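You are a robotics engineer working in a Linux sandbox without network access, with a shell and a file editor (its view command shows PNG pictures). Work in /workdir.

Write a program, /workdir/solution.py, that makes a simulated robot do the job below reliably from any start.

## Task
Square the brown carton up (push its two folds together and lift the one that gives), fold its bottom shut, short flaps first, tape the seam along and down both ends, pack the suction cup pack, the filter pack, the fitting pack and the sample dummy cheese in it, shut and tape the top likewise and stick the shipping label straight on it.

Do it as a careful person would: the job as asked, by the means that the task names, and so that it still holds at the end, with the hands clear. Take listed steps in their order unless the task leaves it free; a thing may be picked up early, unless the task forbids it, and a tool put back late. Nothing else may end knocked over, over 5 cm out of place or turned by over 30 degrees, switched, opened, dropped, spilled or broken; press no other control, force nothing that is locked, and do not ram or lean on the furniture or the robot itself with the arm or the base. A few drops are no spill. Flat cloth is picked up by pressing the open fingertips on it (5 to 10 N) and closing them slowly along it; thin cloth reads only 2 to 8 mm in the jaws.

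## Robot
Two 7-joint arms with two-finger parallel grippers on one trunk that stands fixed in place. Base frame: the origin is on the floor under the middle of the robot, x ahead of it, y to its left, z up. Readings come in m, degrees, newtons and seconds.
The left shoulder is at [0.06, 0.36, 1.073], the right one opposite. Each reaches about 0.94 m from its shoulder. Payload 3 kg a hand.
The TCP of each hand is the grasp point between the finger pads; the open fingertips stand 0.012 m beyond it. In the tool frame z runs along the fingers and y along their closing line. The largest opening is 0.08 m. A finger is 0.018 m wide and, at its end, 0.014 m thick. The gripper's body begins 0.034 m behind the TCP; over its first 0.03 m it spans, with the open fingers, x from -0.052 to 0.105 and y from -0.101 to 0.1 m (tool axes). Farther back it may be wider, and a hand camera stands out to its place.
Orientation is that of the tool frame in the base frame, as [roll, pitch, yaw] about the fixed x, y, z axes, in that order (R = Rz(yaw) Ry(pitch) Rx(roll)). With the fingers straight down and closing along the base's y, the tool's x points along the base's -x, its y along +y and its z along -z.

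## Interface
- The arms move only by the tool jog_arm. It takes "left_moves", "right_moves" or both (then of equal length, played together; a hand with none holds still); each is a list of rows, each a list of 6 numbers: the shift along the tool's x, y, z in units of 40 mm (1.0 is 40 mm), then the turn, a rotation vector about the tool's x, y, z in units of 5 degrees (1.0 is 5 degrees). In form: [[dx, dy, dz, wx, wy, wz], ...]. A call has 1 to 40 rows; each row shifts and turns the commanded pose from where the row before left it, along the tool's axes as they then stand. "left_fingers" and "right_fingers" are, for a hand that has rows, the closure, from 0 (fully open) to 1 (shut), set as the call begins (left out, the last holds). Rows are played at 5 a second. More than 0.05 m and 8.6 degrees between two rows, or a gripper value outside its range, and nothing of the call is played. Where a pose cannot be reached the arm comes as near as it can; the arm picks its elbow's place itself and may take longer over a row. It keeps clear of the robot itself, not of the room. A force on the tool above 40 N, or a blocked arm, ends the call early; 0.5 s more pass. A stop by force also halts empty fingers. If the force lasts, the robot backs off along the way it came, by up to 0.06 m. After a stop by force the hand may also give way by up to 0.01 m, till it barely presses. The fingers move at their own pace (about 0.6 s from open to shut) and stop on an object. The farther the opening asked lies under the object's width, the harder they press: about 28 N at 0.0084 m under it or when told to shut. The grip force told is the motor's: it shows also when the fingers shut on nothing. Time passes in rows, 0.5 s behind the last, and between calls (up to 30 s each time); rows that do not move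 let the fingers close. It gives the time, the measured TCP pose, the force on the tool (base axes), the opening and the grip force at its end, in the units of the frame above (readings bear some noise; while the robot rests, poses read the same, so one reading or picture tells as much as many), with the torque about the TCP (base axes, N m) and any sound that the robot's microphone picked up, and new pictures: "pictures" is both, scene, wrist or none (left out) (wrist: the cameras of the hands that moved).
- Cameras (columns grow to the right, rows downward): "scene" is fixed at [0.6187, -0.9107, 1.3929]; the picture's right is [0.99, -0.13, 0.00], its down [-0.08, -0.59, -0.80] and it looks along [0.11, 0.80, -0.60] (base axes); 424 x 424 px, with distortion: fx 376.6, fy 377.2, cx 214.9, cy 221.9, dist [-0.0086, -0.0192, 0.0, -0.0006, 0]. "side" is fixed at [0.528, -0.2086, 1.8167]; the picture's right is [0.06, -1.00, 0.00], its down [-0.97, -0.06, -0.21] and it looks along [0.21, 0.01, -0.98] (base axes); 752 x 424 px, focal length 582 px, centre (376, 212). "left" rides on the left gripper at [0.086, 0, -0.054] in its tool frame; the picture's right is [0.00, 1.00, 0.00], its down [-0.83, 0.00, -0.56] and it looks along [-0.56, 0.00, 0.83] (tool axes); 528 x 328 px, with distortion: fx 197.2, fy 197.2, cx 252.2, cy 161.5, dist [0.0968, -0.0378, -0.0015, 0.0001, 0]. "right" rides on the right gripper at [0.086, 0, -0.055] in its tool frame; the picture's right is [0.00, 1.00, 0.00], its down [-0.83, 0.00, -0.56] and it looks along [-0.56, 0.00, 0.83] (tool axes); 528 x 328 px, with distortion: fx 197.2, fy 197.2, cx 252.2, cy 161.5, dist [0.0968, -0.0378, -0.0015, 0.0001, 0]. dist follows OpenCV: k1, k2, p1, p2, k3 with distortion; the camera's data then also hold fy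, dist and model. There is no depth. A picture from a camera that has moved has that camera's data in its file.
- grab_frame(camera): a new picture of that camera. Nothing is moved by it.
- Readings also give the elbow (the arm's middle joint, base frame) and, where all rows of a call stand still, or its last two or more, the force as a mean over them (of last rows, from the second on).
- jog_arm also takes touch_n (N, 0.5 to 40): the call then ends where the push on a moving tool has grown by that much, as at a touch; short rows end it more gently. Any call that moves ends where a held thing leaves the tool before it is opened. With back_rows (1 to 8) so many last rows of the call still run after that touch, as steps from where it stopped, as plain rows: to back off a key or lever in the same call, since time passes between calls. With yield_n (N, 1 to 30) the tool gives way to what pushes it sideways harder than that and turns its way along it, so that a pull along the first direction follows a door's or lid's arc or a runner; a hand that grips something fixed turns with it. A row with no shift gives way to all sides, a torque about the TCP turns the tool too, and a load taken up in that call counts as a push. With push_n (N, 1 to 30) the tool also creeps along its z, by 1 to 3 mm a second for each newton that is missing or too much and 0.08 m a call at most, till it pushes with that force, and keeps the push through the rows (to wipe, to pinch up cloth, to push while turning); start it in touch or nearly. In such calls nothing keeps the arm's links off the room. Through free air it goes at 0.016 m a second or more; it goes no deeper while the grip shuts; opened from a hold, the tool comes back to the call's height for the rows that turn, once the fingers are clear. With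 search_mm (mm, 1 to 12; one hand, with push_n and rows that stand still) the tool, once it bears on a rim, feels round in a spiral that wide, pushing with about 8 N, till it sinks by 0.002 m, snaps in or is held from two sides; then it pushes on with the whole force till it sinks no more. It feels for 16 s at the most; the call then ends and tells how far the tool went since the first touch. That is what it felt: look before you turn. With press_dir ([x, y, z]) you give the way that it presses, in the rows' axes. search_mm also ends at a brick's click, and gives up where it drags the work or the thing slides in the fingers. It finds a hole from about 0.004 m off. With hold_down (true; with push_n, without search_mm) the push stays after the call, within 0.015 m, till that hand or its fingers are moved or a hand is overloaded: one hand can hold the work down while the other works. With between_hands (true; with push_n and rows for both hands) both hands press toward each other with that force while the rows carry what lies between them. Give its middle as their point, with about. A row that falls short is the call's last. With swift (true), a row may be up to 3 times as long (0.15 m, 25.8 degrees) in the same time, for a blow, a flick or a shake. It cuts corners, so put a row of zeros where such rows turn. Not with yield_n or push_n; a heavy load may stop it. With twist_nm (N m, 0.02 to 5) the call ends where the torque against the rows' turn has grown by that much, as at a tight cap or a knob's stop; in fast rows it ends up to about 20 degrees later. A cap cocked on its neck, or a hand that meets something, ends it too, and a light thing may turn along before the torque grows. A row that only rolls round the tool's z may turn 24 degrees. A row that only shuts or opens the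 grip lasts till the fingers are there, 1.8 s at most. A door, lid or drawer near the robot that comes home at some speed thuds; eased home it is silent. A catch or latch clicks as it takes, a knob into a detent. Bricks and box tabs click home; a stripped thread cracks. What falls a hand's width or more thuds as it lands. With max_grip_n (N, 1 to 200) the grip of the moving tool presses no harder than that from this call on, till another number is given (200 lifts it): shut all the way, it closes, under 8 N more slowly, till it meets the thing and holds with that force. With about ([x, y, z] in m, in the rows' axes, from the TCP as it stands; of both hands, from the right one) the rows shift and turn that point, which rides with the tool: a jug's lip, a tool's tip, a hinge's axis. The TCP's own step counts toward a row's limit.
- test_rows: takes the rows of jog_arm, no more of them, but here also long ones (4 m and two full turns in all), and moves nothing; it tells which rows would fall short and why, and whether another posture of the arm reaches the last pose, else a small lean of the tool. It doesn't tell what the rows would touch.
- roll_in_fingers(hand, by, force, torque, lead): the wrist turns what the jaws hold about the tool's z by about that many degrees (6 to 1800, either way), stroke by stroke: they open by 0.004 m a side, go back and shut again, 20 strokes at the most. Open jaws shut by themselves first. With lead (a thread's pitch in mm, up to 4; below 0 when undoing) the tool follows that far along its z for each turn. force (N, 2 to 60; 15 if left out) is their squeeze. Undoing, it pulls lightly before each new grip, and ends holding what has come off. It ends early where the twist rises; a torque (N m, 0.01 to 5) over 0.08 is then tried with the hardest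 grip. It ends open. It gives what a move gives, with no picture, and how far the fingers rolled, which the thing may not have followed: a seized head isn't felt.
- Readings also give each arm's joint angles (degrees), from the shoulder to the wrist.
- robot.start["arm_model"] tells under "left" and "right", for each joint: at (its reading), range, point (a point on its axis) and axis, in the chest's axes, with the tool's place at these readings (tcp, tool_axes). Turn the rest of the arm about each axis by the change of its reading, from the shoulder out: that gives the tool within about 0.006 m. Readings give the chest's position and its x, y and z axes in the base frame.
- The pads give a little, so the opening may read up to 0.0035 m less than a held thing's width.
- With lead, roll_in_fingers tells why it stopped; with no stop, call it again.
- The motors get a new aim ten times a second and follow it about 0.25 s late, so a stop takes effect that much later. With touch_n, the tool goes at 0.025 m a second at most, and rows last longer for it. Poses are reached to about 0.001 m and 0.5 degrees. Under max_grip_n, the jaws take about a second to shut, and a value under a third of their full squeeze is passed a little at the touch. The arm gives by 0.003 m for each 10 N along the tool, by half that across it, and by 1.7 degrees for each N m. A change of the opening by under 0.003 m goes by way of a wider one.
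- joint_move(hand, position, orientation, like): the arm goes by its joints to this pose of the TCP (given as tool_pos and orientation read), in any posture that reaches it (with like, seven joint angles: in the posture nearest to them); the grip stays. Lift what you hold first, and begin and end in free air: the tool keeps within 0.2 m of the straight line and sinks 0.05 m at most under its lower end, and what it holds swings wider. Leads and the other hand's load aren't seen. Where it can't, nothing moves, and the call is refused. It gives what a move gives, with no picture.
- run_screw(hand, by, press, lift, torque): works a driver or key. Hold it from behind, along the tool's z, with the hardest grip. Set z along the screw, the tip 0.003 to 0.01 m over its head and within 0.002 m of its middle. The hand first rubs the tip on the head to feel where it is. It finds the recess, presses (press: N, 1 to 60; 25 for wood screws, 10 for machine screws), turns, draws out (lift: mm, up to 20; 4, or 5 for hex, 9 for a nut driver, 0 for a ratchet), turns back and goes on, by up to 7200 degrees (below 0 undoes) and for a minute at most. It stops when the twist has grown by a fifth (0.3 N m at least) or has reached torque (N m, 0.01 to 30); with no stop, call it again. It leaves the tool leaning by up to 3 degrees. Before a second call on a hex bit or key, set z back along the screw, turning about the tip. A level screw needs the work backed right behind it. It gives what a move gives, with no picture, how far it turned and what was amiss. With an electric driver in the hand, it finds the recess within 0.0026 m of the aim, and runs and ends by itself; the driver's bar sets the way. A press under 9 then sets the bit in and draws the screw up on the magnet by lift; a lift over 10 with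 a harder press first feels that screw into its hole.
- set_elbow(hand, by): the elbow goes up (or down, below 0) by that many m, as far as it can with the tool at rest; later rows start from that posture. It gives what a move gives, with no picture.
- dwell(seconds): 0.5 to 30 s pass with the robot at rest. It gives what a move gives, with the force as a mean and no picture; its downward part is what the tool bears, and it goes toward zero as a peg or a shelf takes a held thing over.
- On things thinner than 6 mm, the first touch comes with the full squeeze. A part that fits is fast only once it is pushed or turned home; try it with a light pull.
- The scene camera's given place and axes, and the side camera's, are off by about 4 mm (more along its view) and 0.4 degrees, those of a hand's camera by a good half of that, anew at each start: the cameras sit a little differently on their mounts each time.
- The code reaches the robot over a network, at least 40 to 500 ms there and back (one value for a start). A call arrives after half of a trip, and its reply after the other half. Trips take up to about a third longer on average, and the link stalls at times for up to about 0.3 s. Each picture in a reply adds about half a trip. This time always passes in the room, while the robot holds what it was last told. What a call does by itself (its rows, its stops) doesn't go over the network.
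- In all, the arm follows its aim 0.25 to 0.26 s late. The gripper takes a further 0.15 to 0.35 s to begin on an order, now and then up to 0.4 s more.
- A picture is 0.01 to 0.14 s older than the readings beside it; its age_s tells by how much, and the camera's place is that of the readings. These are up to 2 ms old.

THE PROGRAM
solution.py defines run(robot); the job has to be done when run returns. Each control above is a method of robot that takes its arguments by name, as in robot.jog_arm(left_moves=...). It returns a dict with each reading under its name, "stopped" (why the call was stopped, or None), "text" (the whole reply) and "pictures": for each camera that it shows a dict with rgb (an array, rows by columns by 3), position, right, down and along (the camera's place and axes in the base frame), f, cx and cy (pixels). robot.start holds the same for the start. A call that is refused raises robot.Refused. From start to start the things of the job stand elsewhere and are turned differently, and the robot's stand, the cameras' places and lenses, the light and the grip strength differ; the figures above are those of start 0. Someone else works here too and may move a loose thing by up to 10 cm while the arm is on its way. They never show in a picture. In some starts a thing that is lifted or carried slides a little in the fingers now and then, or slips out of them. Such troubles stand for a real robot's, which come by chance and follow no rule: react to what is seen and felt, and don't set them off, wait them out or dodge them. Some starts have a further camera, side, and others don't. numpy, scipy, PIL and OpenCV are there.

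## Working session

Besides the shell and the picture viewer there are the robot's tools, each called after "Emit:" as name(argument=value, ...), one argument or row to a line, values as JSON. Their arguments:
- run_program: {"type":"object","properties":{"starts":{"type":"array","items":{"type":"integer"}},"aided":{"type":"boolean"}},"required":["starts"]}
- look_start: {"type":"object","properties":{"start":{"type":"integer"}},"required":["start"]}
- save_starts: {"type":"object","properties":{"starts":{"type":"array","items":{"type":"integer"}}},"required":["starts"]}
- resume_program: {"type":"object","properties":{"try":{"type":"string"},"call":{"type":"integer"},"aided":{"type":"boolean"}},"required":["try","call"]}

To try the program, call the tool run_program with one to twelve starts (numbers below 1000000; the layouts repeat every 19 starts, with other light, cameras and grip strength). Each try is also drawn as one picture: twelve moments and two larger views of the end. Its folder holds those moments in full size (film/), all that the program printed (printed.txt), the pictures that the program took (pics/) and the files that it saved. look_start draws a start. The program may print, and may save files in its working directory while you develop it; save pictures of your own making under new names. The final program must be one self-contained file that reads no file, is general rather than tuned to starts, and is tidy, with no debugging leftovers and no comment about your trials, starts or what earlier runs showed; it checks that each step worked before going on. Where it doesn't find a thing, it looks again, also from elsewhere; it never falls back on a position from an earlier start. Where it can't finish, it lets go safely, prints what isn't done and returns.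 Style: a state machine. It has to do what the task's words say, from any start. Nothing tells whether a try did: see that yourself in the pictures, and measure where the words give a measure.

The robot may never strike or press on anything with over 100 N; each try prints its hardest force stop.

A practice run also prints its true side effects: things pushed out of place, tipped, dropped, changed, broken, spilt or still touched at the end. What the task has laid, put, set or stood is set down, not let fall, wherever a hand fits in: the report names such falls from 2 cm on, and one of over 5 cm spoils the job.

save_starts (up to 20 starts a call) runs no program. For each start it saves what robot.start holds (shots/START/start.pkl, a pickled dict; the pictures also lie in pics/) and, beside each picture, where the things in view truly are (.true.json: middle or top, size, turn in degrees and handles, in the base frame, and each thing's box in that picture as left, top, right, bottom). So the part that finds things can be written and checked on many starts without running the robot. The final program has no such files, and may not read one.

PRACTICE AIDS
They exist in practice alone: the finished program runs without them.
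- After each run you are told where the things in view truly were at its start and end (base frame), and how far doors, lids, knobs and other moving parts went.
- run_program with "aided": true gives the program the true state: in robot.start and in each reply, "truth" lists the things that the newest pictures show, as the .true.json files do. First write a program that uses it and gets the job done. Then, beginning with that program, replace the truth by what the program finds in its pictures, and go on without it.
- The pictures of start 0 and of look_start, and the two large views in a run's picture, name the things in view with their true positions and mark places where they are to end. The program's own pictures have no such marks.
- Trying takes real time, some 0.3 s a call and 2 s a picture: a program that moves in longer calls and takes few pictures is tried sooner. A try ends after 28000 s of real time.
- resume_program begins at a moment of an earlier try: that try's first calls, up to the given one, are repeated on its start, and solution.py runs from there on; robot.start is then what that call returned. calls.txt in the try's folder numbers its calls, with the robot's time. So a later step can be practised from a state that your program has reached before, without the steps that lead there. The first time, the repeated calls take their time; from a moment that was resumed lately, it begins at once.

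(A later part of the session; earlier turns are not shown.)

```bash
cd /workdir && cat src/p1_arms.py
```

```text
"""Squares up a flat carton, shuts and tapes its bottom, packs it, shuts and tapes its top and labels it.

The job is a state machine (class Job). Lengths are in metres, angles in degrees, forces in newtons,
and all places are in the base frame.
"""
import re
from collections import Counter
from copy import copy
from functools import partial
from itertools import product
from typing import NamedTuple

import cv2
import numpy as np
from scipy.optimize import least_squares
from scipy.spatial.transform import Rotation

X, Y, Z = np.eye(3)
HANDS = ("left", "right")
SIDE = {"left": 1, "right": -1}
OTHER = {"left": "right", "right": "left"}
OPENING = 0.08
TIP = 0.012
LIFT = 0.06


class Setback(Exception):
    """A step did not work out."""


# ---------------------------------------------------------------- geometry

def sin(angle):
    return np.sin(np.radians(angle))


def cos(angle):
    return np.cos(np.radians(angle))


def norm(v):
    return float(np.linalg.norm(v))


def unit(v):
    return np.asarray(v, float) / norm(v)


def rot(axis, angle):
    return Rotation.from_rotvec(unit(axis) * np.radians(angle)).as_matrix()


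def heading(angle):
    return np.array([cos(angle), sin(angle), 0.0])


def azimuth(v):
    return np.degrees(np.arctan2(v[..., 1], v[..., 0]))


def wrap(angle, period=360.0):
    return (angle + period / 2) % period - period / 2


def at_height(p, z):
    return np.array([p[0], p[1], z], float)


def frame(z, x_hint):
    """Tool axes with the fingers along z and the camera's side (x) as near to x_hint as can be."""
    z = unit(z)
    x = unit(x_hint - z * (x_hint @ z))
    return np.column_stack([x, np.cross(z, x), z])


class Pose(NamedTuple):
    """A TCP's place and its tool axes (as columns), or a stack of them."""
    p: np.ndarray
    R: np.ndarray

    def shifted(self, d):
        return Pose(self.p + d, self.R)

    def up(self, h):
        return self.shifted(h * Z)

    def at_height(self, z):
        return Pose(at_height(self.p, z), self.R)

    def turned(self, R, about):
        return Pose(about + R @ (self.p - about), R @ self.R)

    @property
    def tip(self):
        return self.p + TIP * self.R[:, 2]


def stack(poses):
    return Pose(np.array([pose.p for pose in poses]), np.array([pose.R for pose in poses]))


def pointing(tip, way, dip):
    """Fingertips at tip, pointing along the level direction way and dipped, the camera behind or below."""
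    z = way * cos(dip) - Z * sin(dip)
    return Pose(tip - TIP * z, frame(z, -way * sin(dip) - Z * cos(dip)))


# ---------------------------------------------------------------- arms

class Arms:
    """Moves the two arms along lists of poses and keeps their newest readings."""

    STRETCH, WRIST_OFFSET, HAND_LENGTH = 0.712, 0.088, 0.21
    ROLL_RANGE = (-209.0, 119.0)

    def __init__(self, robot):
        self.robot = robot
        self.reply = robot.start
        self.heard = []
        chest = np.array(robot.start["chest position"])
        self.shoulder = {h: chest + np.array([0.06, 0.36 * SIDE[h], 0.0]) for h in HANDS}
        self.aim = {h: self.pose(h) for h in HANDS}

    def pose(self, hand):
        R = Rotation.from_euler("xyz", self.reply[hand + "_orientation"], degrees=True).as_matrix()
        return Pose(np.array(self.reply[hand + "_tool_pos"], float), R)

    def force(self, hand):
        return np.array(self.reply[hand + "_contact_force"], float)

    def width(self, hand):
        return self.reply[hand + "_grip_width"]

    def joints(self, hand):
        return np.array(self.reply[hand + "_joint angles"], float)

    def slack(self, hand, pose):
        """How much farther the arm could stretch in this pose."""
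        z = pose.R[..., 2]
        d = pose.p - self.HAND_LENGTH * z - self.shoulder[hand]
        along = np.sum(d * z, axis=-1)
        return self.STRETCH - np.hypot(np.sqrt(np.sum(d * d, axis=-1) - along ** 2) - self.WRIST_OFFSET, along)

    def forearm(self, hand, poses):
        """Points from the wrist toward the shoulder, above which the forearm lies."""
        wrists = poses.p - self.HAND_LENGTH * poses.R[..., 2]
        return np.linspace(wrists, 0.6 * wrists + 0.4 * self.shoulder[hand], 6)

    def within_reach(self, hand, pose):
        """The pose, drawn in toward the shoulder if the arm would fall short of it."""
        while self.slack(hand, pose) < 0.006:
            pose = pose.shifted(0.003 * unit(self.shoulder[hand] + 0.2 * pose.R[:, 2] - pose.p))
        return pose

    def _roll(self, hand, pose):
        """About the angle that the arm's last joint takes."""
        x, z = pose.R[..., 0], pose.R[..., 2]
        spin = azimuth(x + z * x[..., 2:] / (1 - z[..., 2:]))
        middle = np.mean(self.ROLL_RANGE)
        return middle + wrap(SIDE[hand] * (spin - 180 - azimuth(pose.p - self.shoulder[hand])) - middle)

    def roll_margin(self, hand, pose):
        roll = self._roll(hand, pose)
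        return np.minimum(roll - self.ROLL_RANGE[0], self.ROLL_RANGE[1] - roll)

    @staticmethod
    def _lean(pose):
        """The rotation vector that takes fingers from straight down to this pose's direction."""
        axis = np.cross(-Z, pose.R[:, 2])
        return unit(axis) * np.arctan2(norm(axis), -pose.R[2, 2]) if norm(axis) > 1e-9 else np.zeros(3)

    def between(self, hand, a, b, f):
        """A pose part of the way from a to b, turning the way round that the wrist allows."""
        p = a.p + (b.p - a.p) * f
        turn = Rotation.from_matrix(a.R.T @ b.R)
        if turn.magnitude() < 0.6:
            return Pose(p, a.R @ Rotation.from_rotvec(turn.as_rotvec() * f).as_matrix())
        roll = (1 - f) * self._roll(hand, a) + f * self._roll(hand, b)
        spin = SIDE[hand] * roll + 180 + azimuth(p - self.shoulder[hand])
        lean = Rotation.from_rotvec((1 - f) * self._lean(a) + f * self._lean(b)).as_matrix()
        return Pose(p, lean @ frame(-Z, heading(spin)))

    def _rows_needed(self, hand, a, b, step, turn):
        axes = [self.between(hand, a, b, f).R for f in np.linspace(0, 1, 9)]
        angle = 8 * max(np.degrees(Rotation.from_matrix(r.T @ s).magnitude()) for r, s in zip(axes, axes[1:]))
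        return max(1, int(np.ceil(max(norm(b.p - a.p) / step, angle / turn) - 0.02)))

    @staticmethod
    def _rows(start, poses):
        rows = []
        for a, b in zip([start] + poses, poses):
            turn = np.degrees(Rotation.from_matrix(a.R.T @ b.R).as_rotvec())
            rows.append([float(v) for v in (*(a.R.T @ (b.p - a.p) / 0.04), *(turn / 5))])
        return rows

    def _take(self, reply):
        self.reply = reply
        for line in reply["text"].splitlines():
            if line.startswith("heard:"):
                self.heard += [sound.strip() for sound in line[6:].split(",")]

    def move(self, left=None, right=None, step=0.035, turn=7.5, lf=None, rf=None, spare=3, **options):
        """Moves through the given poses, both hands in step. True if a touch that was asked for ended it."""
        ways = {h: [w] if isinstance(w, Pose) else list(w) for h, w in zip(HANDS, (left, right)) if w is not None}
        paths = {h: [self.aim[h]] for h in ways}
        for i in range(max(len(w) for w in ways.values())):
            legs = {h: (paths[h][-1], w[min(i, len(w) - 1)]) for h, w in ways.items()}
            count = max(self._rows_needed(h, *leg, step, turn) for h, leg in legs.items())
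            for h, leg in legs.items():
                paths[h] += [self.between(h, *leg, j / count) for j in range(1, count + 1)]
        for hand, closure in zip(HANDS, (lf, rf)):
            if closure is not None:
                options[hand + "_fingers"] = float(closure)
        for first in range(1, len(next(iter(paths.values()))), 40):
            part = {h: path[first:first + 40] for h, path in paths.items()}
            rows = {h + "_moves": self._rows(self.aim[h], poses) for h, poses in part.items()}
            self._take(self.robot.jog_arm(**rows, **options))
            stopped, short = self.reply["stopped"], "out of reach" in self.reply["text"]
            for h, poses in part.items():
                adrift = stopped or short or "push_n" in options or norm(self.force(h)) < 2
                self.aim[h] = self.pose(h) if adrift else poses[-1]
            if stopped and "touch_n" in options and "as was asked" in stopped:
                return True
            if stopped:
                raise Setback(stopped)
            if short:
                rest = {h: path[first + self._nearly_reached(spare):] for h, path in paths.items()}
                return all(rest.values()) and self.move(**rest, step=step, turn=turn, spare=spare - 1, **options)
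        return False

    def _nearly_reached(self, spare):
        """The number of the row that fell short, if it did so by so little that the move can go on."""
        misses = re.findall(r"row (\d+):.*?short by ([\d.]+) m and ([\d.]+) deg", self.reply["text"])
        if not spare or not misses or any(float(shift) > 0.008 or float(turn) > 4 for _, shift, turn in misses):
            raise Setback("a pose was out of reach")
        return max(int(row) for row, _, _ in misses)

    def go(self, hand, way, closure=None, **options):
        return self.move(**{hand: way, hand[0] + "f": closure}, **options)

    def true_up(self, *hands):
        """Lets the next move start from the measured pose, which takes out what the arm was off by."""
        for hand in hands:
            self.aim[hand] = self.pose(hand)

    def grip(self, hand, closure, **options):
        self.go(hand, [self.aim[hand]] * 4, closure, **options)
        return self.width(hand)

    def press(self, hand, force, rows=8, toward=-Z, to=None, **options):
        """Presses with this force, standing still or moving on to the given poses."""
        way = [float(v) for v in self.aim[hand].R.T @ toward]
        self.go(hand, to or [self.aim[hand]] * rows, push_n=force, press_dir=way, **options)

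    def wound(self, hand):
        q = self.joints(hand)
        return q[1] < 0 or abs(q[0]) > 55 or abs(q[2]) > 40 or abs(q[4]) > 100

    def swing_to(self, hand, pose):
        """Goes to a pose by the joints, into the posture with the elbow up and nothing wound."""
        first = -SIDE[hand] * azimuth(pose.p - self.shoulder[hand])
        like = [float(first), 25.0, 0.0, 95.0, 0.0, 55.0, float(self._roll(hand, pose))]
        orientation = Rotation.from_matrix(pose.R).as_euler("xyz", degrees=True)
        self._take(self.robot.joint_move(hand=hand, position=[float(v) for v in pose.p],
                                         orientation=[float(v) for v in orientation], like=like))
        self.aim[hand] = self.pose(hand)
        if self.reply["stopped"]:
            raise Setback(self.reply["stopped"])

    def wait(self, seconds):
        self._take(self.robot.dwell(seconds=seconds))
```

```bash
cd /workdir && sed -n 1,520p src/p6_job.py
```

```text
# ---------------------------------------------------------------- poses at the carton and with the tape gun
# A standing carton is a Place at the height of its long flaps' hinges, heading along its seam.

def resting(hand, beside=-0.2):
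    """Where an idle hand waits while the other one works at y = beside."""
    out = max(0.18 if hand == "left" else 0.6, SIDE[hand] * beside + 0.38)
    return pointing(np.array([0.66, SIDE[hand] * out, 1.07]), X, 105)


def on_flap(hinge, inward, fold, r, way, dip, face=1):
    """Fingertips on a flap's outer (1) or inner (-1) face, r from its hinge, when it is folded in by fold."""
    normal = face * (Z * sin(fold) - inward * cos(fold))
    pose = pointing(hinge + r * (inward * sin(fold) + Z * cos(fold)), way, dip)
    return pose.shifted(normal * (0.002 + 0.009 * abs(normal @ pose.R[:, 0])))


def on_long_flap(box, hand, a, fold, r, dip, face=1):
    inward = -SIDE[hand] * box.across
    return on_flap(box.at(a, SIDE[hand] * 0.076), inward, fold, r, inward, dip, face)


def long_flap_way(box, hand):
    """The poses in which a hand folds its long flap in. It slides toward the hinge, which holds the carton down."""
    stages = [(-66, 0.058, 48), (-40, 0.066, 44), (-20, 0.0605, 40), (0, 0.055, 38), (20, 0.051, 38),
              (40, 0.049, 38), (60, 0.048, 38), (75, 0.048, 38), (90, 0.048, 38)]
    return [on_long_flap(box, hand, 0.02 if hand == "left" else 0.04, *stage) for stage in stages]


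def on_short_flap(box, hand, fold, r):
    """The left hand works on the near short flap and the right one on the far one."""
    inward, dip = SIDE[hand] * box.along, 45 if hand == "left" else 90
    return on_flap(box.at(-SIDE[hand] * 0.103, 0, -0.004), inward, fold, r, box.along, dip)


def on_wall(box, hand, half, dip, roll=0.0):
    """Open fingertips on the middle of a long wall, the carton being rolled about the line between the hands."""
    middle, inward = box.at(0, 0, -0.047), -SIDE[hand] * box.across
    pose = pointing(middle - inward * (half + 0.009 * abs(sin(dip))), inward, dip)
    return pose.turned(rot(box.across, roll), middle)


def label_place(box):
    """Where the label belongs: on the right half of the top, lengthwise."""
    return Place(box.at(0, -0.03), box.yaw)


def on_label(label, hand, a, h):
    """Fingertips over a label on the shut carton; the left hand leans to get that far."""
    pose = pointing(label.at(a, 0, h), -label.along, 75)
    return pose if hand == "right" else pose.turned(rot(label.along, -25), pose.tip).up(0.005)


def on_handle(middle, to_head, side, tilt):
    """The hand on the gun's handle, coming from that side of the gun and tilted toward its head."""
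    return Pose(middle + 0.026 * to_head, frame(to_head * sin(tilt) - side * cos(tilt), -to_head))


def on_lying_gun(gun, tilt=22):
    return on_handle(gun.at(0, 0, 0.029), gun.along, Z, tilt)


def on_gun(roller, way, lean, tilt, length):
    """The hand that holds the gun's roller at this place, the gun leaning ahead in the way it is drawn."""
    to_head, to_roll = -Z * cos(lean) - way * sin(lean), Z * sin(lean) - way * cos(lean)
    return on_handle(roller - length * to_head + 0.033 * to_roll, to_head, np.cross(to_head, to_roll), tilt)


# ---------------------------------------------------------------- the job

class Job:
    """The state machine. Each state does one step, checks it and returns the next state."""

    TABLE_GUESS = 0.74
    WIDTH, FLOOR = 0.153, 0.008
    GUN_WEIGHT = 4.0
    ROLLER_PUSH = 6.0
    END_LEAN = 51
    TAPE_LEG = {False: 0.048, True: 0.043}
    RIM = {False: 0.172, True: 0.098}
    DAB_CLOSURE = {"left": 0.95, "right": 0.6}
    # After a setback in a state: the state to go on with, how often, and the hands that let go for it, last first.
    RETRIES = {
        "survey": ("survey", 1, HANDS),
        "clear_room": ("clear_room", 6, HANDS),
        "lay_straight": ("lay_straight", 3, HANDS),
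        "square_up": ("lay_straight", 3, HANDS),
        "true_up": ("true_up", 3, HANDS),
        "spread_flaps": ("see_again", 3, HANDS),
        "fold_short_flaps": ("see_again", 3, HANDS),
        "fold_left_flap": ("see_again", 3, HANDS[::-1]),
        "fold_right_flap": ("fold_right_flap", 3, ["right"]),
        "hold_flaps": ("see_again", 3, HANDS),
        "see_seam": ("see_again", 3, HANDS),
        "take_gun": ("take_gun", 5, ["right"]),
        "aim_gun": ("return_gun", 3, []),
        "tape_far_half": ("shift_hold", 2, []),
        "shift_hold": ("tape_near_half", 2, []),
        "tape_near_half": ("cut_tape", 2, []),
        "cut_tape": ("cut_tape", 4, []),
        "taping": ("return_gun", 3, ["left"]),
        "return_gun": ("return_gun", 4, []),
        "fetch_gun": ("fetch_gun", 3, HANDS),
        "check_tape": ("see_again", 2, HANDS),
        "turn_over": ("see_again", 2, HANDS),
        "pack": ("check_packed", 8, HANDS),
        "check_packed": ("check_packed", 2, HANDS),
        "take_label": ("take_label", 3, HANDS),
        "lay_label": ("take_label", 2, HANDS),
        "pin_label": ("press_label", 1, HANDS),
        "press_label": ("press_label", 1, HANDS),
    }
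    TAPING = ("tape_far_half", "shift_hold", "tape_near_half", "cut_tape")

    def __init__(self, robot):
        self.robot, self.arms = robot, Arms(robot)
        self.table, self.mount, self.wood = self.TABLE_GUESS, {}, {}
        self.cruise = 1.08
        self.site = self.spot = self.sheet_spot = self.lying = None
        self.box, self.skew, self.flaps, self.upright, self.tape_on_seam = None, 0.0, "up", False, False
        self.gun_home, self.gun_tilt, self.gun_length, self.roller_height = None, 0.0, 0.0, 0.0
        self.load, self.labeller, self.dragged, self.packed = None, None, None, []
        self.tries, self.setbacks = Counter(), Counter()
        self.undone = dict.fromkeys(["square the carton up", "shut and tape its bottom",
                                     *("pack the " + item.name for item in ITEMS),
                                     "shut and tape its top", "stick the label on"])

    def run(self):
        state = self.survey
        while state:
            self.tries[state.__name__] += 1
            try:
                state = state()
            except Exception as setback:
                print(f"{state.__name__}: {setback}")
                state = self.recover(state.__name__)
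        print("Not done: " + "; ".join(self.undone) if self.undone else "The job is done.")

    def done(self, step):
        self.undone.pop(step, None)

    # ------------------------------------------------------------ after a setback

    def recover(self, name):
        """Frees the hands and gives the state to go on with, or None to give up."""
        if name in self.TAPING and not (self.holds("right") and self.setbacks[name] < self.RETRIES[name][1]):
            name = "taping"
        self.setbacks[name] += 1
        following, limit, hands = self.RETRIES.get(name, (None, 0, HANDS))
        go_on = self.setbacks[name] <= limit
        if name == "return_gun" and not self.holds("right"):
            hands = ["right"]
        if not go_on and name in ("take_gun", "return_gun", "fetch_gun") and self.flaps == "taped":
            following, hands, go_on = "check_tape", HANDS, True
        for hand in reversed(hands if go_on else HANDS):
            for step in (self.put_back, self.open_and_rise, self.stand_by):
                try:
                    self.arms.true_up(hand)
                    step(hand)
                except (Setback, self.robot.Refused) as setback:
                    print(f"while letting go: {setback}")
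        if "left" in hands and self.flaps == "shut":
            self.flaps = "ajar"
        return getattr(self, following) if go_on else None

    def holds(self, hand):
        return bool(self.load) and self.load.hand == hand and self.arms.width(hand) > 0.6 * self.load.width

    def put_back(self, hand):
        """Sets down what the hand still holds: where it came from or, if it is the carton, straight below."""
        arms, pose = self.arms, self.arms.aim[hand]
        if self.holds(hand) and self.load.pose is None:
            arms.go(hand, pose.up(-0.05), touch_n=2.5, step=0.004)
        elif self.holds(hand):
            if norm((pose.p - self.load.pose.p)[:2]) > 0.02:
                arms.go(hand, arms.within_reach(hand, pose.up(0.1)))
                self.travel(**{hand: self.load.pose.up(0.04)})
            self.set_down(self.load)
        if self.load and self.load.hand == hand:
            self.load = None

    def open_and_rise(self, hand):
        arms, pose = self.arms, self.arms.aim[hand]
        arms.grip(hand, max(1 - (arms.width(hand) + 0.02) / OPENING, 0), max_grip_n=200)
        if pose.p[2] < self.cruise:
            arms.go(hand, arms.within_reach(hand, pose.shifted(0.015 * Z - 0.04 * pose.R[:, 2])), step=0.015)

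    def see_again(self):
        """Looks for the carton anew and takes the work on its flaps up where it broke off."""
        self.see_box()
        states = {"half shut": self.fold_left_flap, "ajar": self.fold_right_flap, "taped": self.turn_over}
        return states.get(self.flaps, self.spread_flaps)

    # ------------------------------------------------------------ moving about and looking

    def travel(self, lf=None, rf=None, **goals):
        """Takes hands up, across above everything on the table and down to these poses."""
        arms, ways = self.arms, {}
        for hand, goal in goals.items():
            over = [pose.at_height(max(pose.p[2], self.cruise)) for pose in (arms.aim[hand], goal)]
            ways[hand] = [arms.within_reach(hand, pose) for pose in over] + [goal]
        arms.move(**ways, lf=lf, rf=rf, step=0.046, turn=8.1)
        arms.true_up(*goals)

    def stand_by(self, *hands, beside=-0.2):
        """Takes idle hands aside, well clear of work at y = beside, and out of a wound posture."""
        arms, goals = self.arms, {}
        for hand in hands:
            here, rest = arms.aim[hand].p, resting(hand, beside)
            if here[2] < rest.p[2] - 0.01 or SIDE[hand] * (rest.p[1] - here[1]) > 0.02:
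                goals[hand] = rest
        stuck = False
        try:
            if goals:
                self.travel(**goals)
        except Setback:
            stuck = True
            if any(arms.pose(hand).p[2] < self.cruise - 0.02 for hand in goals):
                raise
        for hand in hands:
            if arms.wound(hand) or stuck and hand in goals:
                arms.swing_to(hand, resting(hand, beside))

    def reach_in(self, force=6, **goals):
        """The last bit of an approach, which nothing may stop."""
        stopped = self.arms.move(**goals, touch_n=force, step=0.005)
        if stopped and max(norm(self.arms.pose(hand).p - goal.p) for hand, goal in goals.items()) > 0.004:
            raise Setback("a hand met something on its way in")

    def look(self, hand):
        """A picture from a hand's camera. The first one, with the fingers open, also calibrates it."""
        picture, tool = self.robot.grab_frame(camera=hand)["pictures"][hand], self.arms.pose(hand)
        if hand not in self.mount:
            self.mount[hand] = Shot(picture, tool).find_mount(Shot(self.robot.start["pictures"][hand], tool))
            self.wood[hand] = Shot(picture, tool).wood(self.table)
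        return Shot(picture, tool, self.mount[hand]).balance(self.wood[hand])

    def look_from(self, hand, x, y, z=1.07, way=X):
        pose = self.arms.within_reach(hand, pointing(np.array([x, y, z]), way, 105))
        self.travel(**{hand: pose, hand[0] + "f": 0})
        return self.look(hand)

    def search(self, name, find, views, shots=()):
        """What find sees in these pictures, or else from one of these views (hand, x, y)."""
        found = find(shots) if shots else None
        for hand, x, y in views:
            if found is None:
                self.stand_by(OTHER[hand], beside=y)
                found = find([self.look_from(hand, x, y)])
        if found is None:
            raise Setback(f"the {name} is not to be seen")
        return found

    def on_table(self, x, y):
        return np.array([x, y, self.table])

    def see_item(self, item, shots=()):
        return self.search(item.name, lambda s: item.find(s, self.on_table(0.72, 0.05), (0.22, 0.33)),
                           [("left", 0.66, 0.16), ("left", 0.74, 0.05), ("right", 0.7, -0.1), ("left", 0.6, 0.28),
                            ("right", 0.66, -0.35)], shots)

    def see_sheet(self, shots=()):
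        return self.search("flat carton", lambda s: FLAT_CARTON.find(s, self.on_table(0.72, -0.3), (0.16, 0.2)),
                           [("right", 0.66, -0.28), ("right", 0.72, -0.36), ("right", 0.6, -0.2)], shots)

    def see_gun(self):
        """The tape gun, if it lies ready to be taken; else None. The left hand may be holding flaps."""
        views = [(*self.site.gun.at(0.05)[:2], self.table + 0.24), (0.66, -0.6), (0.72, -0.52), (0.68, -0.72)]
        for view in views:
            gun = find_gun([self.look_from("right", *view)], self.on_table(0.78, -0.58), (0.22, 0.28))
            if gun:
                return gun if self.lies_ready(gun) else None
        return None

    def lies_ready(self, gun, spare=0.0):
        room = min(self.box.p[1] - max(gun.p[1] + 0.215, gun.at(0.128)[1] + 0.19), gun.p[0] - 0.56,
                   self.arms.slack("right", on_lying_gun(gun).up(0.11)))
        return room > spare and abs(wrap(gun.yaw)) < 50 - 400 * spare

    def see_fallen_gun(self):
        """Looks behind and beside the carton for the gun, and gives its pose."""
        y, shots = self.box.p[1], []
        for view in ((0.78, y + 0.02), (0.8, y - 0.1, 1.07, Y), (0.78, y - 0.12), (0.62, y - 0.2), (0.68, -0.58)):
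            shots.append(self.look_from("right", *view))
            for solid in [Solid(self.box, (0.112, 0.082), self.box.p[2] + 0.006), *self.site.loose()]:
                shots[-1].hide(solid.corners(self.table))
        pose = GunModel().find(shots, self.on_table(0.76, -0.42), (0.26, 0.42))
        if pose is None:
            raise Setback("the tape gun is not to be seen")
        return pose

    def see_label(self, shots=()):
        return self.search("label", lambda s: LABEL.find(s, self.on_table(0.88, 0.05), (0.13, 0.25)),
                           [("left", 0.74, 0.1), ("right", 0.74, -0.1), ("left", 0.74, 0.22)], shots)

    def locate_box(self, shot):
        """Takes the standing carton's place from this picture: nearby, unless it shows more plainly farther off."""
        flaps = "taped" if self.tape_on_seam else self.flaps
        depth = self.RIM[self.upright] - (self.FLOOR if self.upright else 0.002)
        near, far = (find_box(shot, self.box, self.skew, flaps, depth, reach)
                     for reach in (0.03 if flaps == "up" else 0.018, 0.11))
        box, skew = far if far[0].score > near[0].score + 0.025 else near
        seen = box.score > 0.35
        if seen:
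            self.box, self.skew = box, skew
        return seen

    def see_box(self, way=X):
        """Looks down at the standing carton and gives the picture."""
        self.stand_by("left", beside=self.box.p[1])
        for aside, above in ((0.0, 0.17), (-0.05, 0.22)):
            old, shot = self.box, self.look_from("right", *self.box.at(0, aside, above), way)
            if self.locate_box(shot):
                if norm(self.box.p - old.p) > 0.04:
                    shot = self.look_from("right", *self.box.at(0, 0, above), way)
                    self.locate_box(shot)
                return shot
        raise Setback("the carton is not to be seen")

    # ------------------------------------------------------------ making room

    def survey(self):
        arms = self.arms
        arms.move(**{hand: arms.aim[hand].at_height(self.cruise) for hand in HANDS}, lf=0, rf=0)
        for hand in reversed(HANDS):
            arms.swing_to(hand, resting(hand))
        right, left = self.look("right"), self.look("left")
        middle = self.look_from("right", 0.66, -0.25)
        self.feel_table(self.see_sheet([middle]))
        items = {item: self.see_item(item, [left, middle]) for item in ITEMS}
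        gun = self.search("tape gun", lambda shots: find_gun(shots, self.on_table(0.78, -0.6), (0.2, 0.24)),
                          [("right", 0.72, -0.52), ("right", 0.68, -0.72)], [right])
        self.site = Site(arms, self.table, [left, middle, right], items, self.see_sheet([middle]), gun,
                         self.see_label([left, middle]))
        self.spot, self.sheet_spot = self.site.work_spot(), self.site.squaring_spot()
        self.cruise = self.table + 0.2
        return self.clear_room

    def feel_table(self, sheet):
        """Finds the table's height by touching the flat carton."""
        pose = pointing(sheet.at(0, 0, 0.013), sheet.across, 90)
        self.travel(right=self.arms.within_reach("right", pose.up(0.03)))
        if not self.arms.go("right", self.arms.aim["right"].up(-0.06), touch_n=3, step=0.005):
            raise Setback("the table is not to be felt")
        self.table = self.arms.pose("right").tip[2] - 0.013
        self.arms.go("right", self.arms.aim["right"].up(0.1))

    def clear_room(self):
        """Moves one item that is in the way of the carton, or that the carton would shut in."""
        site = self.site
        sweep = [block(place, (-0.19, 0.19), (-0.134, 0.134), 2) for place in site.slide_route(self.sheet_spot)[1:]]
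        zone = site.work_zone(self.spot, self.sheet_spot) + sweep
        in_way = [item for item, place in site.items.items()
                  if min(solid.gap(footprint(place, *item.spans)).min() for solid in zone) < -0.004]
        shut_in = [item for item in ITEMS
                   if item not in in_way and self.tries[item.name] < 2 and site.shut_in(item, self.spot)]
        plans = (lambda item: site.carry(item, self.spot, zone + site.sheet(), site.sheet(), False),
                 lambda item: site.slide(item, site.sheet(), site.sheet(), item in in_way))
        for plan in plans if self.tries["clear_room"] < 16 else ():
            for item in in_way + shut_in:
                move = plan(item)
                if move:
                    self.shift_item(item, *move, site.sheet())
                    return self.clear_room
        if in_way:
            raise Setback(f"the {in_way[0].name} can't be moved out of the way")
        return self.lay_straight

    def hover(self, item, grip):
        """Looks at an item from just above a grip. Gives the grip put right, or None if the item has moved."""
        hand, old, size = grip.hand, self.site.items[item], item.size
        self.stand_by(OTHER[hand], beside=grip.pose.p[1])
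        self.travel(**{hand: grip.pose.up(0.09), hand[0] + "f": 0})
        new = self.site.items[item] = item.find([self.look(hand)], old.p, (0.13, 0.13)) or self.see_item(item)
        if norm(new.p - old.p) > 0.012 or abs(wrap(new.yaw - old.yaw, 180)) > 10 or item.size != size:
            return None
        return grip.moved(old, new)

    def pick(self, grip):
        arms, hand = self.arms, grip.hand
        try:
            self.travel_down(hand, grip.pose, grip.closure)
            self.reach_in(**{hand: grip.pose})
        except Setback:
            self.site.blocked.append(grip)
            raise
        self.load = grip
        arms.grip(hand, 1)
        self.check_grip()
        arms.go(hand, grip.pose.up(LIFT), step=0.015)
        self.check_grip()

    def travel_down(self, hand, pose, closure):
        self.arms.go(hand, [self.arms.within_reach(hand, pose.up(0.09)), pose.up(0.032)], closure, step=0.015)

    def check_grip(self):
        hand, _, width = self.load
        if not -0.006 < self.arms.width(hand) - width < 0.004:
            raise Setback(f"the {hand} hand's jaws read {self.arms.width(hand):.3f} m instead of {width:.3f} m")

    def set_down(self, grip):
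        """Lowers the load till the table bears it, and lets go."""
        self.arms.go(grip.hand, grip.pose.up(-0.008), touch_n=3, step=0.004)
        self.arms.grip(grip.hand, grip.closure)
        self.load = None

    def shift_item(self, item, grip, goal, solids):
        """Carries or slides an item to a new place and looks where it has come to lie."""
        arms, hand = self.arms, grip.hand
        end = grip.moved(self.site.items[item], goal)
        self.stand_by(OTHER[hand], beside=end.pose.p[1])
        grip = self.hover(item, grip)
        if grip is None:
            return
        if grip.width:
            low = self.site.low_way(item, grip, goal, solids)
            self.pick(grip)
            if low:
                arms.go(hand, [end.pose.up(LIFT), end.pose.up(0.016)], step=0.025)
            else:
                self.travel(**{hand: end.pose.up(0.016)})
            self.load = end
            self.check_grip()
            self.set_down(end)
        else:
            self.travel_down(hand, grip.pose.up(-0.02), grip.closure)
            if not arms.go(hand, grip.pose.up(-0.025), touch_n=2, step=0.004):
                raise Setback(f"the {item.name} is not to be felt")
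            arms.press(hand, 5)
            arms.press(hand, 5, to=arms.aim[hand].shifted(goal.p - self.site.items[item].p), step=0.006)
        self.tries[item.name] += 1
        self.site.items[item] = goal
        arms.go(hand, arms.within_reach(hand, arms.aim[hand].up(0.09)), step=0.02)
        arms.grip(hand, 0)
        self.site.items[item] = item.find([self.look(hand)], goal.p, (0.13, 0.13)) or self.see_item(item)

    # ------------------------------------------------------------ squaring the carton up

    def lay_straight(self):
        """Slides the flat carton under the fingertips to where both hands get at its folds."""
        arms, site, goal = self.arms, self.site, self.sheet_spot
        self.stand_by("left")
        sheet = site.carton = self.see_sheet([self.look_from("right", *site.carton.p[:2], self.table + 0.23)])
        askew = min(2.5 + 0.5 * self.tries["lay_straight"], 6)
        if norm(sheet.p - goal.p) < 0.014 and abs(sheet.yaw - goal.yaw) < askew:
            return self.square_up
        if self.tries["lay_straight"] > 12:
            raise Setback("the flat carton doesn't come to lie straight")
        # The fingers slip on the card, so they turn ahead of it by as much as it lagged the last time.
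        followed = np.clip((sheet.yaw - self.dragged[0]) / self.dragged[1], 0.35, 0.9) if self.dragged else 0.9
        turn = (goal.yaw - sheet.yaw) / followed
        self.dragged = (sheet.yaw, turn) if abs(turn) > 4 else None
        pose = pointing(sheet.at(0, 0, 0.013), sheet.across, 90)
        self.travel(right=pose.up(0.012))
        if not arms.go("right", pose.up(-0.008), touch_n=3, step=0.004):
            raise Setback("the flat carton is not to be felt")
        arms.press("right", 10)
        pose = arms.aim["right"]
        way = [pose.turned(rot(Z, (place.yaw - sheet.yaw) / followed), sheet.p).shifted(place.p - sheet.p)
               for place in site.slide_route(goal)]
        arms.press("right", 10, to=way, step=0.01, turn=2.5)
        arms.go("right", arms.aim["right"].up(0.05))
        site.carton = goal
        return self.lay_straight

    def square_up(self):
        """Pushes the two folds together and lifts the right one, till the carton lies open on its front wall."""
        arms, sheet = self.arms, self.site.carton
        u = sheet.along

        def axes(lean):
            return pointing(sheet.p, u, 90 - lean).R

        left, right = Pose(sheet.at(-0.196, 0, 0.015), axes(0)), Pose(sheet.at(0.202, 0, 0.017), axes(-20))
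        self.travel(left=left.up(0.025), right=right.up(0.025), lf=0.4, rf=0.4)
        self.reach_in(left=left, right=right)
        arms.press("right", 9, rows=14, toward=-u)
        left, right = arms.pose("left"), arms.pose("right")
        if abs((right.p - left.p) @ u - 0.3805) > 0.008:
            raise Setback("the fingers are not at the carton's folds")
        fold = at_height(left.p + 0.0095 * u, self.table + 0.005)
        offsets = left.R.T @ (left.p - fold), right.R.T @ (right.p - fold - 0.36 * u)

        def both(shear, lift, left_lean, right_lean, shift):
            """The carton opened by shear, standing on its lowest fold with its front wall raised by lift."""
            low = fold + (0.21 + shift) * u
            ends = (low + 0.21 * (Z * sin(lift) - u * cos(lift)),
                    low + 0.15 * (u * cos(shear - lift) + Z * sin(shear - lift)))
            squeeze = 0.0015 * unit(ends[1] - ends[0])
            return [Pose(end + side * squeeze + axes(lean) @ offset, axes(lean))
                    for end, side, lean, offset in zip(ends, (1, -1), (left_lean, -right_lean), offsets)]

        opening = [(10, 0, 0, 20), (20, 0, 0, 16), (30, 0, 0, 12), (40, 2, 3, 10), (50, 10, 10, 10), (60, 18, 16, 12),
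                   (75, 28, 22, 15), (90, 35, 28, 18), (105, 38, 34, 18), (118, 40, 40, 18)]
        easing = [(105, 38, 36, 15), (95, 30, 32, 12), (86, 21, 29, 12), (78, 13, 27, 12), (72, 7, 25, 12)]
        steps = [both(*row, 0.001 * max(row[0] - 40, 0)) for row in opening] + [both(*row, 0.078) for row in easing]
        for part in (steps[:5], steps[5:]):
            arms.move(*zip(*part), step=0.008, turn=3)
            if part[0] is steps[0] and (arms.force("right") - arms.force("left")) @ u < 3:
                raise Setback("the carton has slipped from between the hands")
        left, right = steps[-1]
        arms.move(left=left.shifted(-0.012 * u), right=right.shifted(0.025 * u), step=0.004)
        self.cruise = self.table + 0.25
        self.lying = Place(at_height(fold + 0.183 * u, self.table), sheet.yaw)
        return self.stand_up

    def stand_up(self):
        """Takes the opened carton by its upper bottom flap and stands it on its top flaps."""
        arms, lying = self.arms, self.lying
        u, v = lying.along, lying.across
        grip = Pose(lying.at(0.002, -0.107, 0.138), rot(Z, -22) @ frame(v, -u))
        self.travel(right=resting("right"), left=grip.shifted(-0.05 * v), lf=0.3)
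        self.reach_in(left=grip)
        self.load = Grip("left", None, 0.003)
        arms.grip("left", 1)
        self.check_card("left")
        end = self.spot.at(-0.034, 0.068)
        way = [grip.up(0.015)]
        for f in np.linspace(0.1, 1, 10):
```

```bash
cd /workdir && sed -n 520,860p src/p6_job.py
```

```text
        for f in np.linspace(0.1, 1, 10):
            tip, turn = 90 * min(f / 0.7, 1), max(f - 0.3, 0) / 0.7
            middle = grip.p + f * (end - grip.p)
            height = self.table + 0.231 * sin(tip) + 0.137 * cos(tip) + 0.015
            way.append(Pose(at_height(middle, height), rot(Z, -turn * lying.yaw) @ rot(-u, tip) @ grip.R))
        arms.go("left", way, step=0.015, turn=4)
        self.check_card("left")
        arms.go("left", way[-1].up(-0.022), touch_n=2.5, step=0.003)
        arms.grip("left", 0.5)
        self.load = None
        arms.go("left", arms.aim["left"].shifted(-0.05 * arms.aim["left"].R[:, 2]))
        self.cruise = self.table + 0.31
        self.box, self.skew = Place(self.spot.at(0.015, 0, self.RIM[False]), 0.0), -27.0
        return self.true_up

    def check_card(self, hand):
        if not 0.0015 < self.arms.width(hand) < 0.0065:
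            raise Setback(f"the {hand} hand doesn't hold a flap")

    def true_up(self):
        """Pinches both long flaps and shears the standing carton till it stays square, at its spot."""
        arms, spot = self.arms, self.spot
        self.see_box()
        box, shear = self.box, self.skew
        if abs(shear) < 3.5 and norm((box.p - spot.p)[:2]) < 0.012 and abs(box.yaw) < 4:
            self.done("square the carton up")
            return self.spread_flaps
        if self.tries["true_up"] > 7:
            raise Setback("the carton doesn't stay square")

        def pinches(place, skew, lift=0.0):
            half = self.WIDTH / 2 * heading(place.yaw + 90 + skew)
            left = pointing(place.at(-0.076, 0, 0.05 + lift) + half, place.along, 66)
            return left, pointing(place.at(0.08, 0, 0.05 + lift) - half, -place.along, 92)

        def sheared(skew, lift=0.005):
            return pinches(Place(at_height(spot.p, box.p[2]) - self.WIDTH / 2 * max(sin(skew), 0) * X, 0.0), skew, lift)

        left, right = pinches(box, shear)
        self.travel(left=arms.within_reach("left", left.up(0.045)), right=right.up(0.045), lf=0.55, rf=0.55)
        self.reach_in(left=left, right=right, force=3)
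        arms.move(left=[left] * 4, right=[right] * 4, lf=1, rf=1)
        for hand in HANDS:
            self.check_card(hand)
        beyond = 44 if shear < -9 else np.clip(-3 * shear, -12, 16) if abs(shear) > 3 else 0
        arms.move(*zip(pinches(box, shear, 0.005), *map(sheared, np.linspace(shear, beyond, 9))), step=0.01, turn=3)
        arms.wait(12)
        arms.move(*zip(*map(sheared, np.linspace(beyond, 1, 7)), sheared(1, -0.001)), step=0.01, turn=3)
        arms.move(*([pose] * 4 for pose in sheared(1, -0.001)), lf=0.65, rf=0.65)
        arms.move(*(arms.within_reach(hand, pose) for hand, pose in zip(HANDS, sheared(1, 0.05))), step=0.015)
        self.box, self.skew = Place(at_height(spot.p, box.p[2]), 0.0), 0.0
        return self.true_up

    # ------------------------------------------------------------ shutting the flaps

    def spread_flaps(self):
        """Bends both long flaps outward, out of the way of the hands."""
        arms, box = self.arms, self.box
        stages = ((20, 60), (-10, 62), (-40, 66), (-65, 72), (-90, 80), (-112, 85))
        left, right = ([on_long_flap(box, hand, -0.015, fold, 0.058, dip, -1) for fold, dip in stages]
                       for hand in HANDS)
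        self.travel(left=arms.within_reach("left", left[0].up(0.035)), right=right[0].up(0.035), lf=0.4, rf=0.4)
        self.reach_in(left=left[0], right=right[0], force=8)
        self.flaps = "parting"
        arms.move(left, right, step=0.01)
        if min(arms.force(hand)[2] for hand in HANDS) < 2:
            raise Setback("a long flap was missed")
        self.flaps = "spread"
        arms.move(left=arms.within_reach("left", left[-1].up(0.08)), right=right[-1].up(0.08), step=0.02)
        return self.pack if self.upright else self.fold_short_flaps

    def fold_short_flaps(self):
        """Folds both short flaps in, as far beyond level as there is room for, so that they stay down."""
        arms, box = self.arms, self.box
        stages = [(-15, 0.052), (10, 0.05), (35, 0.045), (60, 0.04), (85, 0.036)]
        stages += [(103, 0.035)] if self.upright else [(105, 0.033), (118, 0.032)]
        left, right = ([on_short_flap(box, hand, *stage) for stage in stages] for hand in HANDS)
        before = left[0].shifted(-0.02 * box.along)
        self.stand_by(*HANDS)
        self.travel(left=before, lf=0.3)
        # The right elbow needs time to make way for the left wrist, so the hand comes in slowly from the side.
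        self.travel(right=right[0].shifted(0.04 * Z - 0.1 * box.across), rf=0.3)
        arms.go("right", right[0].up(0.035), step=0.01)
        self.reach_in(left=left[0], right=right[0], force=4)
        self.flaps = "folding"
        arms.move(left[:5], right[:5], step=0.007, turn=4)
        arms.move(left[5:], right[5:], step=0.005, turn=4, touch_n=10)
        arms.wait(8 if self.upright else 2)
        if min(arms.force(hand)[2] for hand in HANDS) < 1.5:
            raise Setback("a short flap was missed")
        arms.move(left[-2:2:-1], right[-2:2:-1], step=0.012)
        arms.go("right", right[0].up(0.03), step=0.012)
        self.stand_by("right")
        arms.go("left", before, step=0.012)
        return self.fold_left_flap

    def fold_left_flap(self):
        """The right hand holds both short flaps down while the left hand folds its long flap over them."""
        arms, box = self.arms, self.box
        way = long_flap_way(box, "left")
        holder = pointing(box.at(0, -0.045, -0.009), box.across, 90)
        self.travel(left=way[0].shifted(0.035 * box.across), right=holder.up(0.065), lf=0.7, rf=0)
        stopped = arms.go("right", holder, touch_n=18, step=0.005)
        if arms.pose("right").tip[2] > box.p[2] if stopped else arms.force("right")[2] < 1.5:
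            raise Setback("the short flaps are not under the fingers")
        self.flaps = "half shut"
        self.fold_down("left", way)
        arms.go("right", holder.up(0.08))
        arms.press("left", 12, hold_down=True)
        return self.fold_right_flap

    def fold_right_flap(self):
        arms, box = self.arms, self.box
        way, left = long_flap_way(box, "right"), long_flap_way(box, "left")
        beside = way[0].shifted(-0.035 * box.across)
        arms.go("right", [beside.up(0.08), beside], 0)
        self.fold_down("right", way)
        left_holds, self.flaps = self.flaps == "half shut", "ajar"
        if left_holds:
            arms.go("left", [*left[-3:3:-1], left[4].up(0.06)], step=0.018)
        return self.hold_flaps

    def fold_down(self, hand, way):
        arms = self.arms
        arms.go(hand, way[:5], 0.7, step=0.012)
        arms.go(hand, way[5:], touch_n=16, step=0.005)
        missed = arms.force(hand)[2] < 2 and self.flaps != "ajar"
        if missed or norm(arms.pose(hand).p - way[-1].p) > 0.009:
            raise Setback(f"the {hand} flap doesn't fold down")

    def hold_flaps(self):
        """The left hand holds both long flaps down at the near end, which frees the right hand."""
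        arms, box = self.arms, self.box
        straddle = pointing(box.at(-0.082, 0, 0.006), box.along, 60)
        arc = ((0.022, 0.085), (0.022, 0.042), (0.014, 0.034), (0.0064, 0.024), (0.0016, 0.012), (0, 0.004))
        way = [straddle.shifted(aside * box.across + above * Z) for aside, above in arc]
        arms.go("left", way[0], 0.3, step=0.025)
        arms.go("left", way[1:], step=0.012)
        arms.press("left", 15, rows=12, hold_down=True)
        if abs(arms.pose("left").tip[2] - box.p[2] - 0.006) > 0.005:
            raise Setback("the long flaps don't go down level")
        self.flaps = "shut"
        arms.go("right", arms.aim["right"].shifted(0.05 * Z - 0.03 * box.across), 0)
        return self.see_seam

    def see_seam(self):
        """Looks where the shut carton stands, and that the left hand holds it astride the seam."""
        if self.arms.force("left")[2] < 10:
            raise Setback("the left hand has lost its hold on the flaps")
        if not self.locate_box(self.look_from("right", *self.box.at(0.04, 0, 0.14), self.box.across)):
            raise Setback("the shut carton is not to be seen")
        offset = self.arms.pose("left").tip - self.box.at(-0.082)
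        if abs(offset @ self.box.across) > 0.018 or abs(offset @ self.box.along) > 0.022:
            raise Setback("the carton has moved under the left hand")
        return self.take_gun

    # ------------------------------------------------------------ taping

    def take_gun(self):
        arms = self.arms
        for _ in range(4):
            old, gun = self.site.gun, self.see_gun()
            if gun is None:
                return self.fetch_gun
            self.site.gun = gun
            if norm(gun.p - old.p) < 0.02:
                break
        self.gun_home = self.gun_home or gun
        self.gun_tilt, self.gun_length = 41.0, 0.235
        grip = on_lying_gun(gun)
        self.travel_down("right", grip, 0.3)
        self.reach_in(right=grip)
        self.load = Grip("right", grip, 0.023)
        arms.grip("right", 1)
        self.check_grip()
        self.undone.setdefault("put the tape gun back")
        arms.go("right", grip.up(0.11), step=0.012)
        arms.true_up("right")
        self.load = self.load._replace(pose=on_lying_gun(self.gun_home, 28))
        self.check_grip()
        return self.return_gun if self.flaps == "taped" else self.aim_gun

    def roller(self, a, h, lean):
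        """The right hand's pose with the gun's roller over the seam, a from its middle and h above the rim."""
        return on_gun(self.box.at(a, 0, h), -self.box.along, lean, self.gun_tilt, self.gun_length)

    def roller_offset(self):
        """The roller's place in the tool's axes."""
        model = self.roller(0, 0, 0)
        return model.R.T @ (self.box.p - model.p)

    def roller_place(self):
        """Where the roller is by the hand's readings: how far along the seam and how far above the rim."""
        hand = self.arms.pose("right")
        offset = hand.p + hand.R @ self.roller_offset() - self.box.p
        return offset @ self.box.along, offset[2]

    def gun_beside(self, a):
        """Two poses of the upright gun to the right of the carton: just above the table and just above the rim."""
        heights = self.table + 0.06 - self.box.p[2], 0.04
        return [self.roller(a, height, 12).shifted(-0.15 * self.box.across) for height in heights]

    def swing_gun(self, start, goal):
        """Poses that turn the gun from start to goal while its head goes straight and so stays near the table."""
        offset, way = self.roller_offset(), []
        for f in np.linspace(0.125, 1, 8):
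            R = self.arms.between("right", start, goal, f).R
            head = (1 - f) * (start.p + start.R @ offset) + f * (goal.p + goal.R @ offset)
            way.append(self.arms.within_reach("right", Pose(head - R @ offset, R)))
        return way

    def roller_touch(self, a, h, lean, force):
        """Goes toward this place of the roller till it touches, and tells where that is."""
        if not self.arms.go("right", self.roller(a, h, lean), touch_n=force, step=0.003):
            raise Setback("the tape gun's roller has missed the carton")
        return self.roller_place()

    def aim_gun(self):
        """Brings the roller in line with the seam, as the left hand's camera sees it, and against the far end."""
        arms, box, roller = self.arms, self.box, self.roller
        low, high = self.gun_beside(0.07)
        # The handle swings out toward the left hand, so the turn begins well away from it.
        clear = arms.aim["right"].shifted(min(box.p[1] - 0.38 - arms.aim["right"].p[1], 0) * Y)
        way = [clear, *self.swing_gun(clear, low), high, roller(0.1, 0.04, 12), roller(0.135, 0.03, 12)]
        arms.go("right", way, step=0.03, turn=7)
        for _ in range(4):
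            aside = find_roller(self.look("left"), box.at(0.135, 0, 0.03), box.across)
            if aside is None or abs(aside) < 0.0025:
                break
            self.gun_tilt += np.degrees(aside / 0.209)
            arms.go("right", [roller(0.135, 0.03, 12)] * 2, turn=3)
        self.check_grip()
        if aside is None or abs(aside) > 0.005:
            raise Setback("the tape gun's roller is not to be seen over the seam")
        depth = self.TAPE_LEG[self.upright]
        arms.go("right", [roller(0.135, -0.01, 10), roller(0.133, -depth, 4), roller(0.133, -depth, 4)], step=0.015)
        arms.heard.clear()
        self.box = Place(box.at(self.roller_touch(0.102, -depth, 4, 2)[0] - 0.1205), box.yaw)
        self.roller_height = 0.012
        return self.tape_far_half

    def roll_on_end(self, end, height, first_push, turn=0):
        """Rolls up or down the far (1) or near (-1) end to this height, and gives the roller's place there."""
        arms, box, start = self.arms, self.box, self.arms.aim["right"]
        a, h = self.roller_place()
        roller, inward, shift = box.at(a, 0, h), -end * box.along, np.zeros(3)
        # Under load the gun turns in the jaws, so the hand presses in the way that leaves the roller where it is.
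        way = np.cross(box.across, roller - start.p)
        for rolled in (0, 0, 0, 0, 0.25, 0.5, 0.75, 1):
            push = -arms.force("right") @ inward
            if rolled or push < first_push:
                step = np.clip(0.0015 * (self.ROLLER_PUSH - push), -0.008, 0.0035)
                shift += step * (way / (way @ inward) if 1.5 < push < 9 else inward)
                pose = start.turned(rot(box.across, -turn * rolled), roller).shifted(shift).up(rolled * (height - h))
                arms.go("right", [pose] * 4, step=0.005, turn=2)
                self.check_gun()
        return box.at(a, 0, height)

    def roll(self, stations):
        """Rolls along the seam through these (place, lean), keeping the roller's push steady."""
        for a, lean in stations:
            self.arms.go("right", [self.roller(a, self.roller_height, lean)] * 4, step=0.008, turn=3)
            push = self.arms.force("right")[2] + self.GUN_WEIGHT
            self.roller_height += np.clip((push - 7.5) / 3500, -0.002, 0.002)
            self.check_gun()

    def check_gun(self):
        if not self.holds("right"):
            raise Setback("the tape gun has slipped out")

    def tape_runs(self):
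        """Whether tape has been heard to unroll since it was last heard to snap."""
        return [sound for sound in self.arms.heard if sound in ("rip", "snap")][-1:] == ["rip"]

    def tape_far_half(self):
        """Draws the tape up the far end, round the edge and along the seam as far as the left hand allows."""
        arms = self.arms
        self.roll_on_end(1, -0.007, 5.3)
        arms.go("right", [self.roller(0.133, -0.007, 12)] * 2, step=0.008, turn=3)
        arms.true_up("right")
        way = [(0.122, 0.004), (0.118, 0.015), (0.108, 0.02), (0.099, 0.02)]
        arms.go("right", [self.roller(a, h, 12) for a, h in way], step=0.005)
        self.gun_length += (self.roller_touch(0.099, 0.002, 12, 3)[1] - 0.0135) / cos(12)
        self.roll([(0.106, 12), (0.085, 12), (0.06, 12), (0.038, 12)])
        self.tape_on_seam = True
        return self.shift_hold

    def shift_hold(self):
        """The left hand makes way for the gun and holds its flap from the side."""
        arms, box = self.arms, self.box
        beside = pointing(box.at(0, 0.058, 0.004), -box.across, 55)
        arms.true_up("left")
        lifted = arms.aim["left"].up(0.04)
        arms.go("left", [lifted, lifted.shifted(0.02 * Z + 0.12 * box.across - 0.03 * box.along),
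                         beside.shifted(0.05 * (Z + box.across))])
        arms.true_up("left")
        arms.go("left", beside.up(0.008), step=0.02)
        arms.press("left", 15, hold_down=True)
        return self.tape_near_half

    def tape_near_half(self):
        self.roll([(0.015, 18), (-0.015, 27), (-0.045, 37), (-0.07, 44), (-0.09, 49), (-0.103, self.END_LEAN)])
        return self.cut_tape

    def cut_tape(self):
        """Takes the tape round the near edge and down the near end, and tips the gun till its blade cuts."""
        arms, box, roller, lean = self.arms, self.box, self.roller, self.END_LEAN
        arc = [roller(-0.109 - 0.017 * sin(k), self.roller_height - 0.01 + 0.017 * cos(k), lean) for k in (20, 55, 90)]
        if arms.go("right", arc + [roller(-0.127, -0.011, lean)], touch_n=12, step=0.005):
            self.roller_height += 0.004
            raise Setback("the tape gun has caught on the carton's edge")
        self.roller_touch(-0.1, -0.011, lean, 2)
        pivot = self.roll_on_end(-1, -self.TAPE_LEG[self.upright], 2.5, 6)
        for turn in (4, 4, 4, 3, 3, 3):
            if self.tape_runs():
                tipped = arms.aim["right"].turned(rot(box.across, turn), pivot)
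                arms.press("right", self.ROLLER_PUSH, toward=box.along, to=[tipped] * 3, step=0.006, turn=2)
        arms.go("right", arms.aim["right"].shifted(-0.04 * box.along), step=0.01)
        arms.true_up("right")
        if self.tape_runs():
            arms.go("right", [roller(-0.145, 0.03, 48), roller(-0.112, 0.025, lean)], step=0.012)
            raise Setback("the tape was not heard to snap")
        self.flaps = "taped"
        arms.true_up("left")
        lifted = arms.aim["left"].shifted(0.06 * Z + 0.03 * box.across)
        arms.move(left=[lifted, lifted.shifted(0.06 * Z + 0.12 * box.across)],
                  right=[roller(-0.155, 0.0, 36), roller(-0.14, 0.06, 26)], step=0.025, turn=6)
        return self.return_gun

    def return_gun(self):
        """Lays the tape gun down where it was found, and looks whether it lies there."""
        arms, home = self.arms, self.gun_home
        arms.true_up("right")
        if self.holds("right"):
            rest, here, way = self.load.pose, arms.aim["right"], []
            if here.p[1] > self.box.p[1] - 0.12:
                low, high = self.gun_beside(0.0)
                here, way = low, [arms.within_reach("right", here.at_height(max(here.p[2], high.p[2]))), high, low]
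            arms.go("right", way + self.swing_gun(here, rest.up(0.09)), step=0.03, turn=7)
            arms.go("right", rest.up(-0.006), touch_n=10, step=0.005)
            if arms.pose("right").p[2] - rest.p[2] > 0.02:
```

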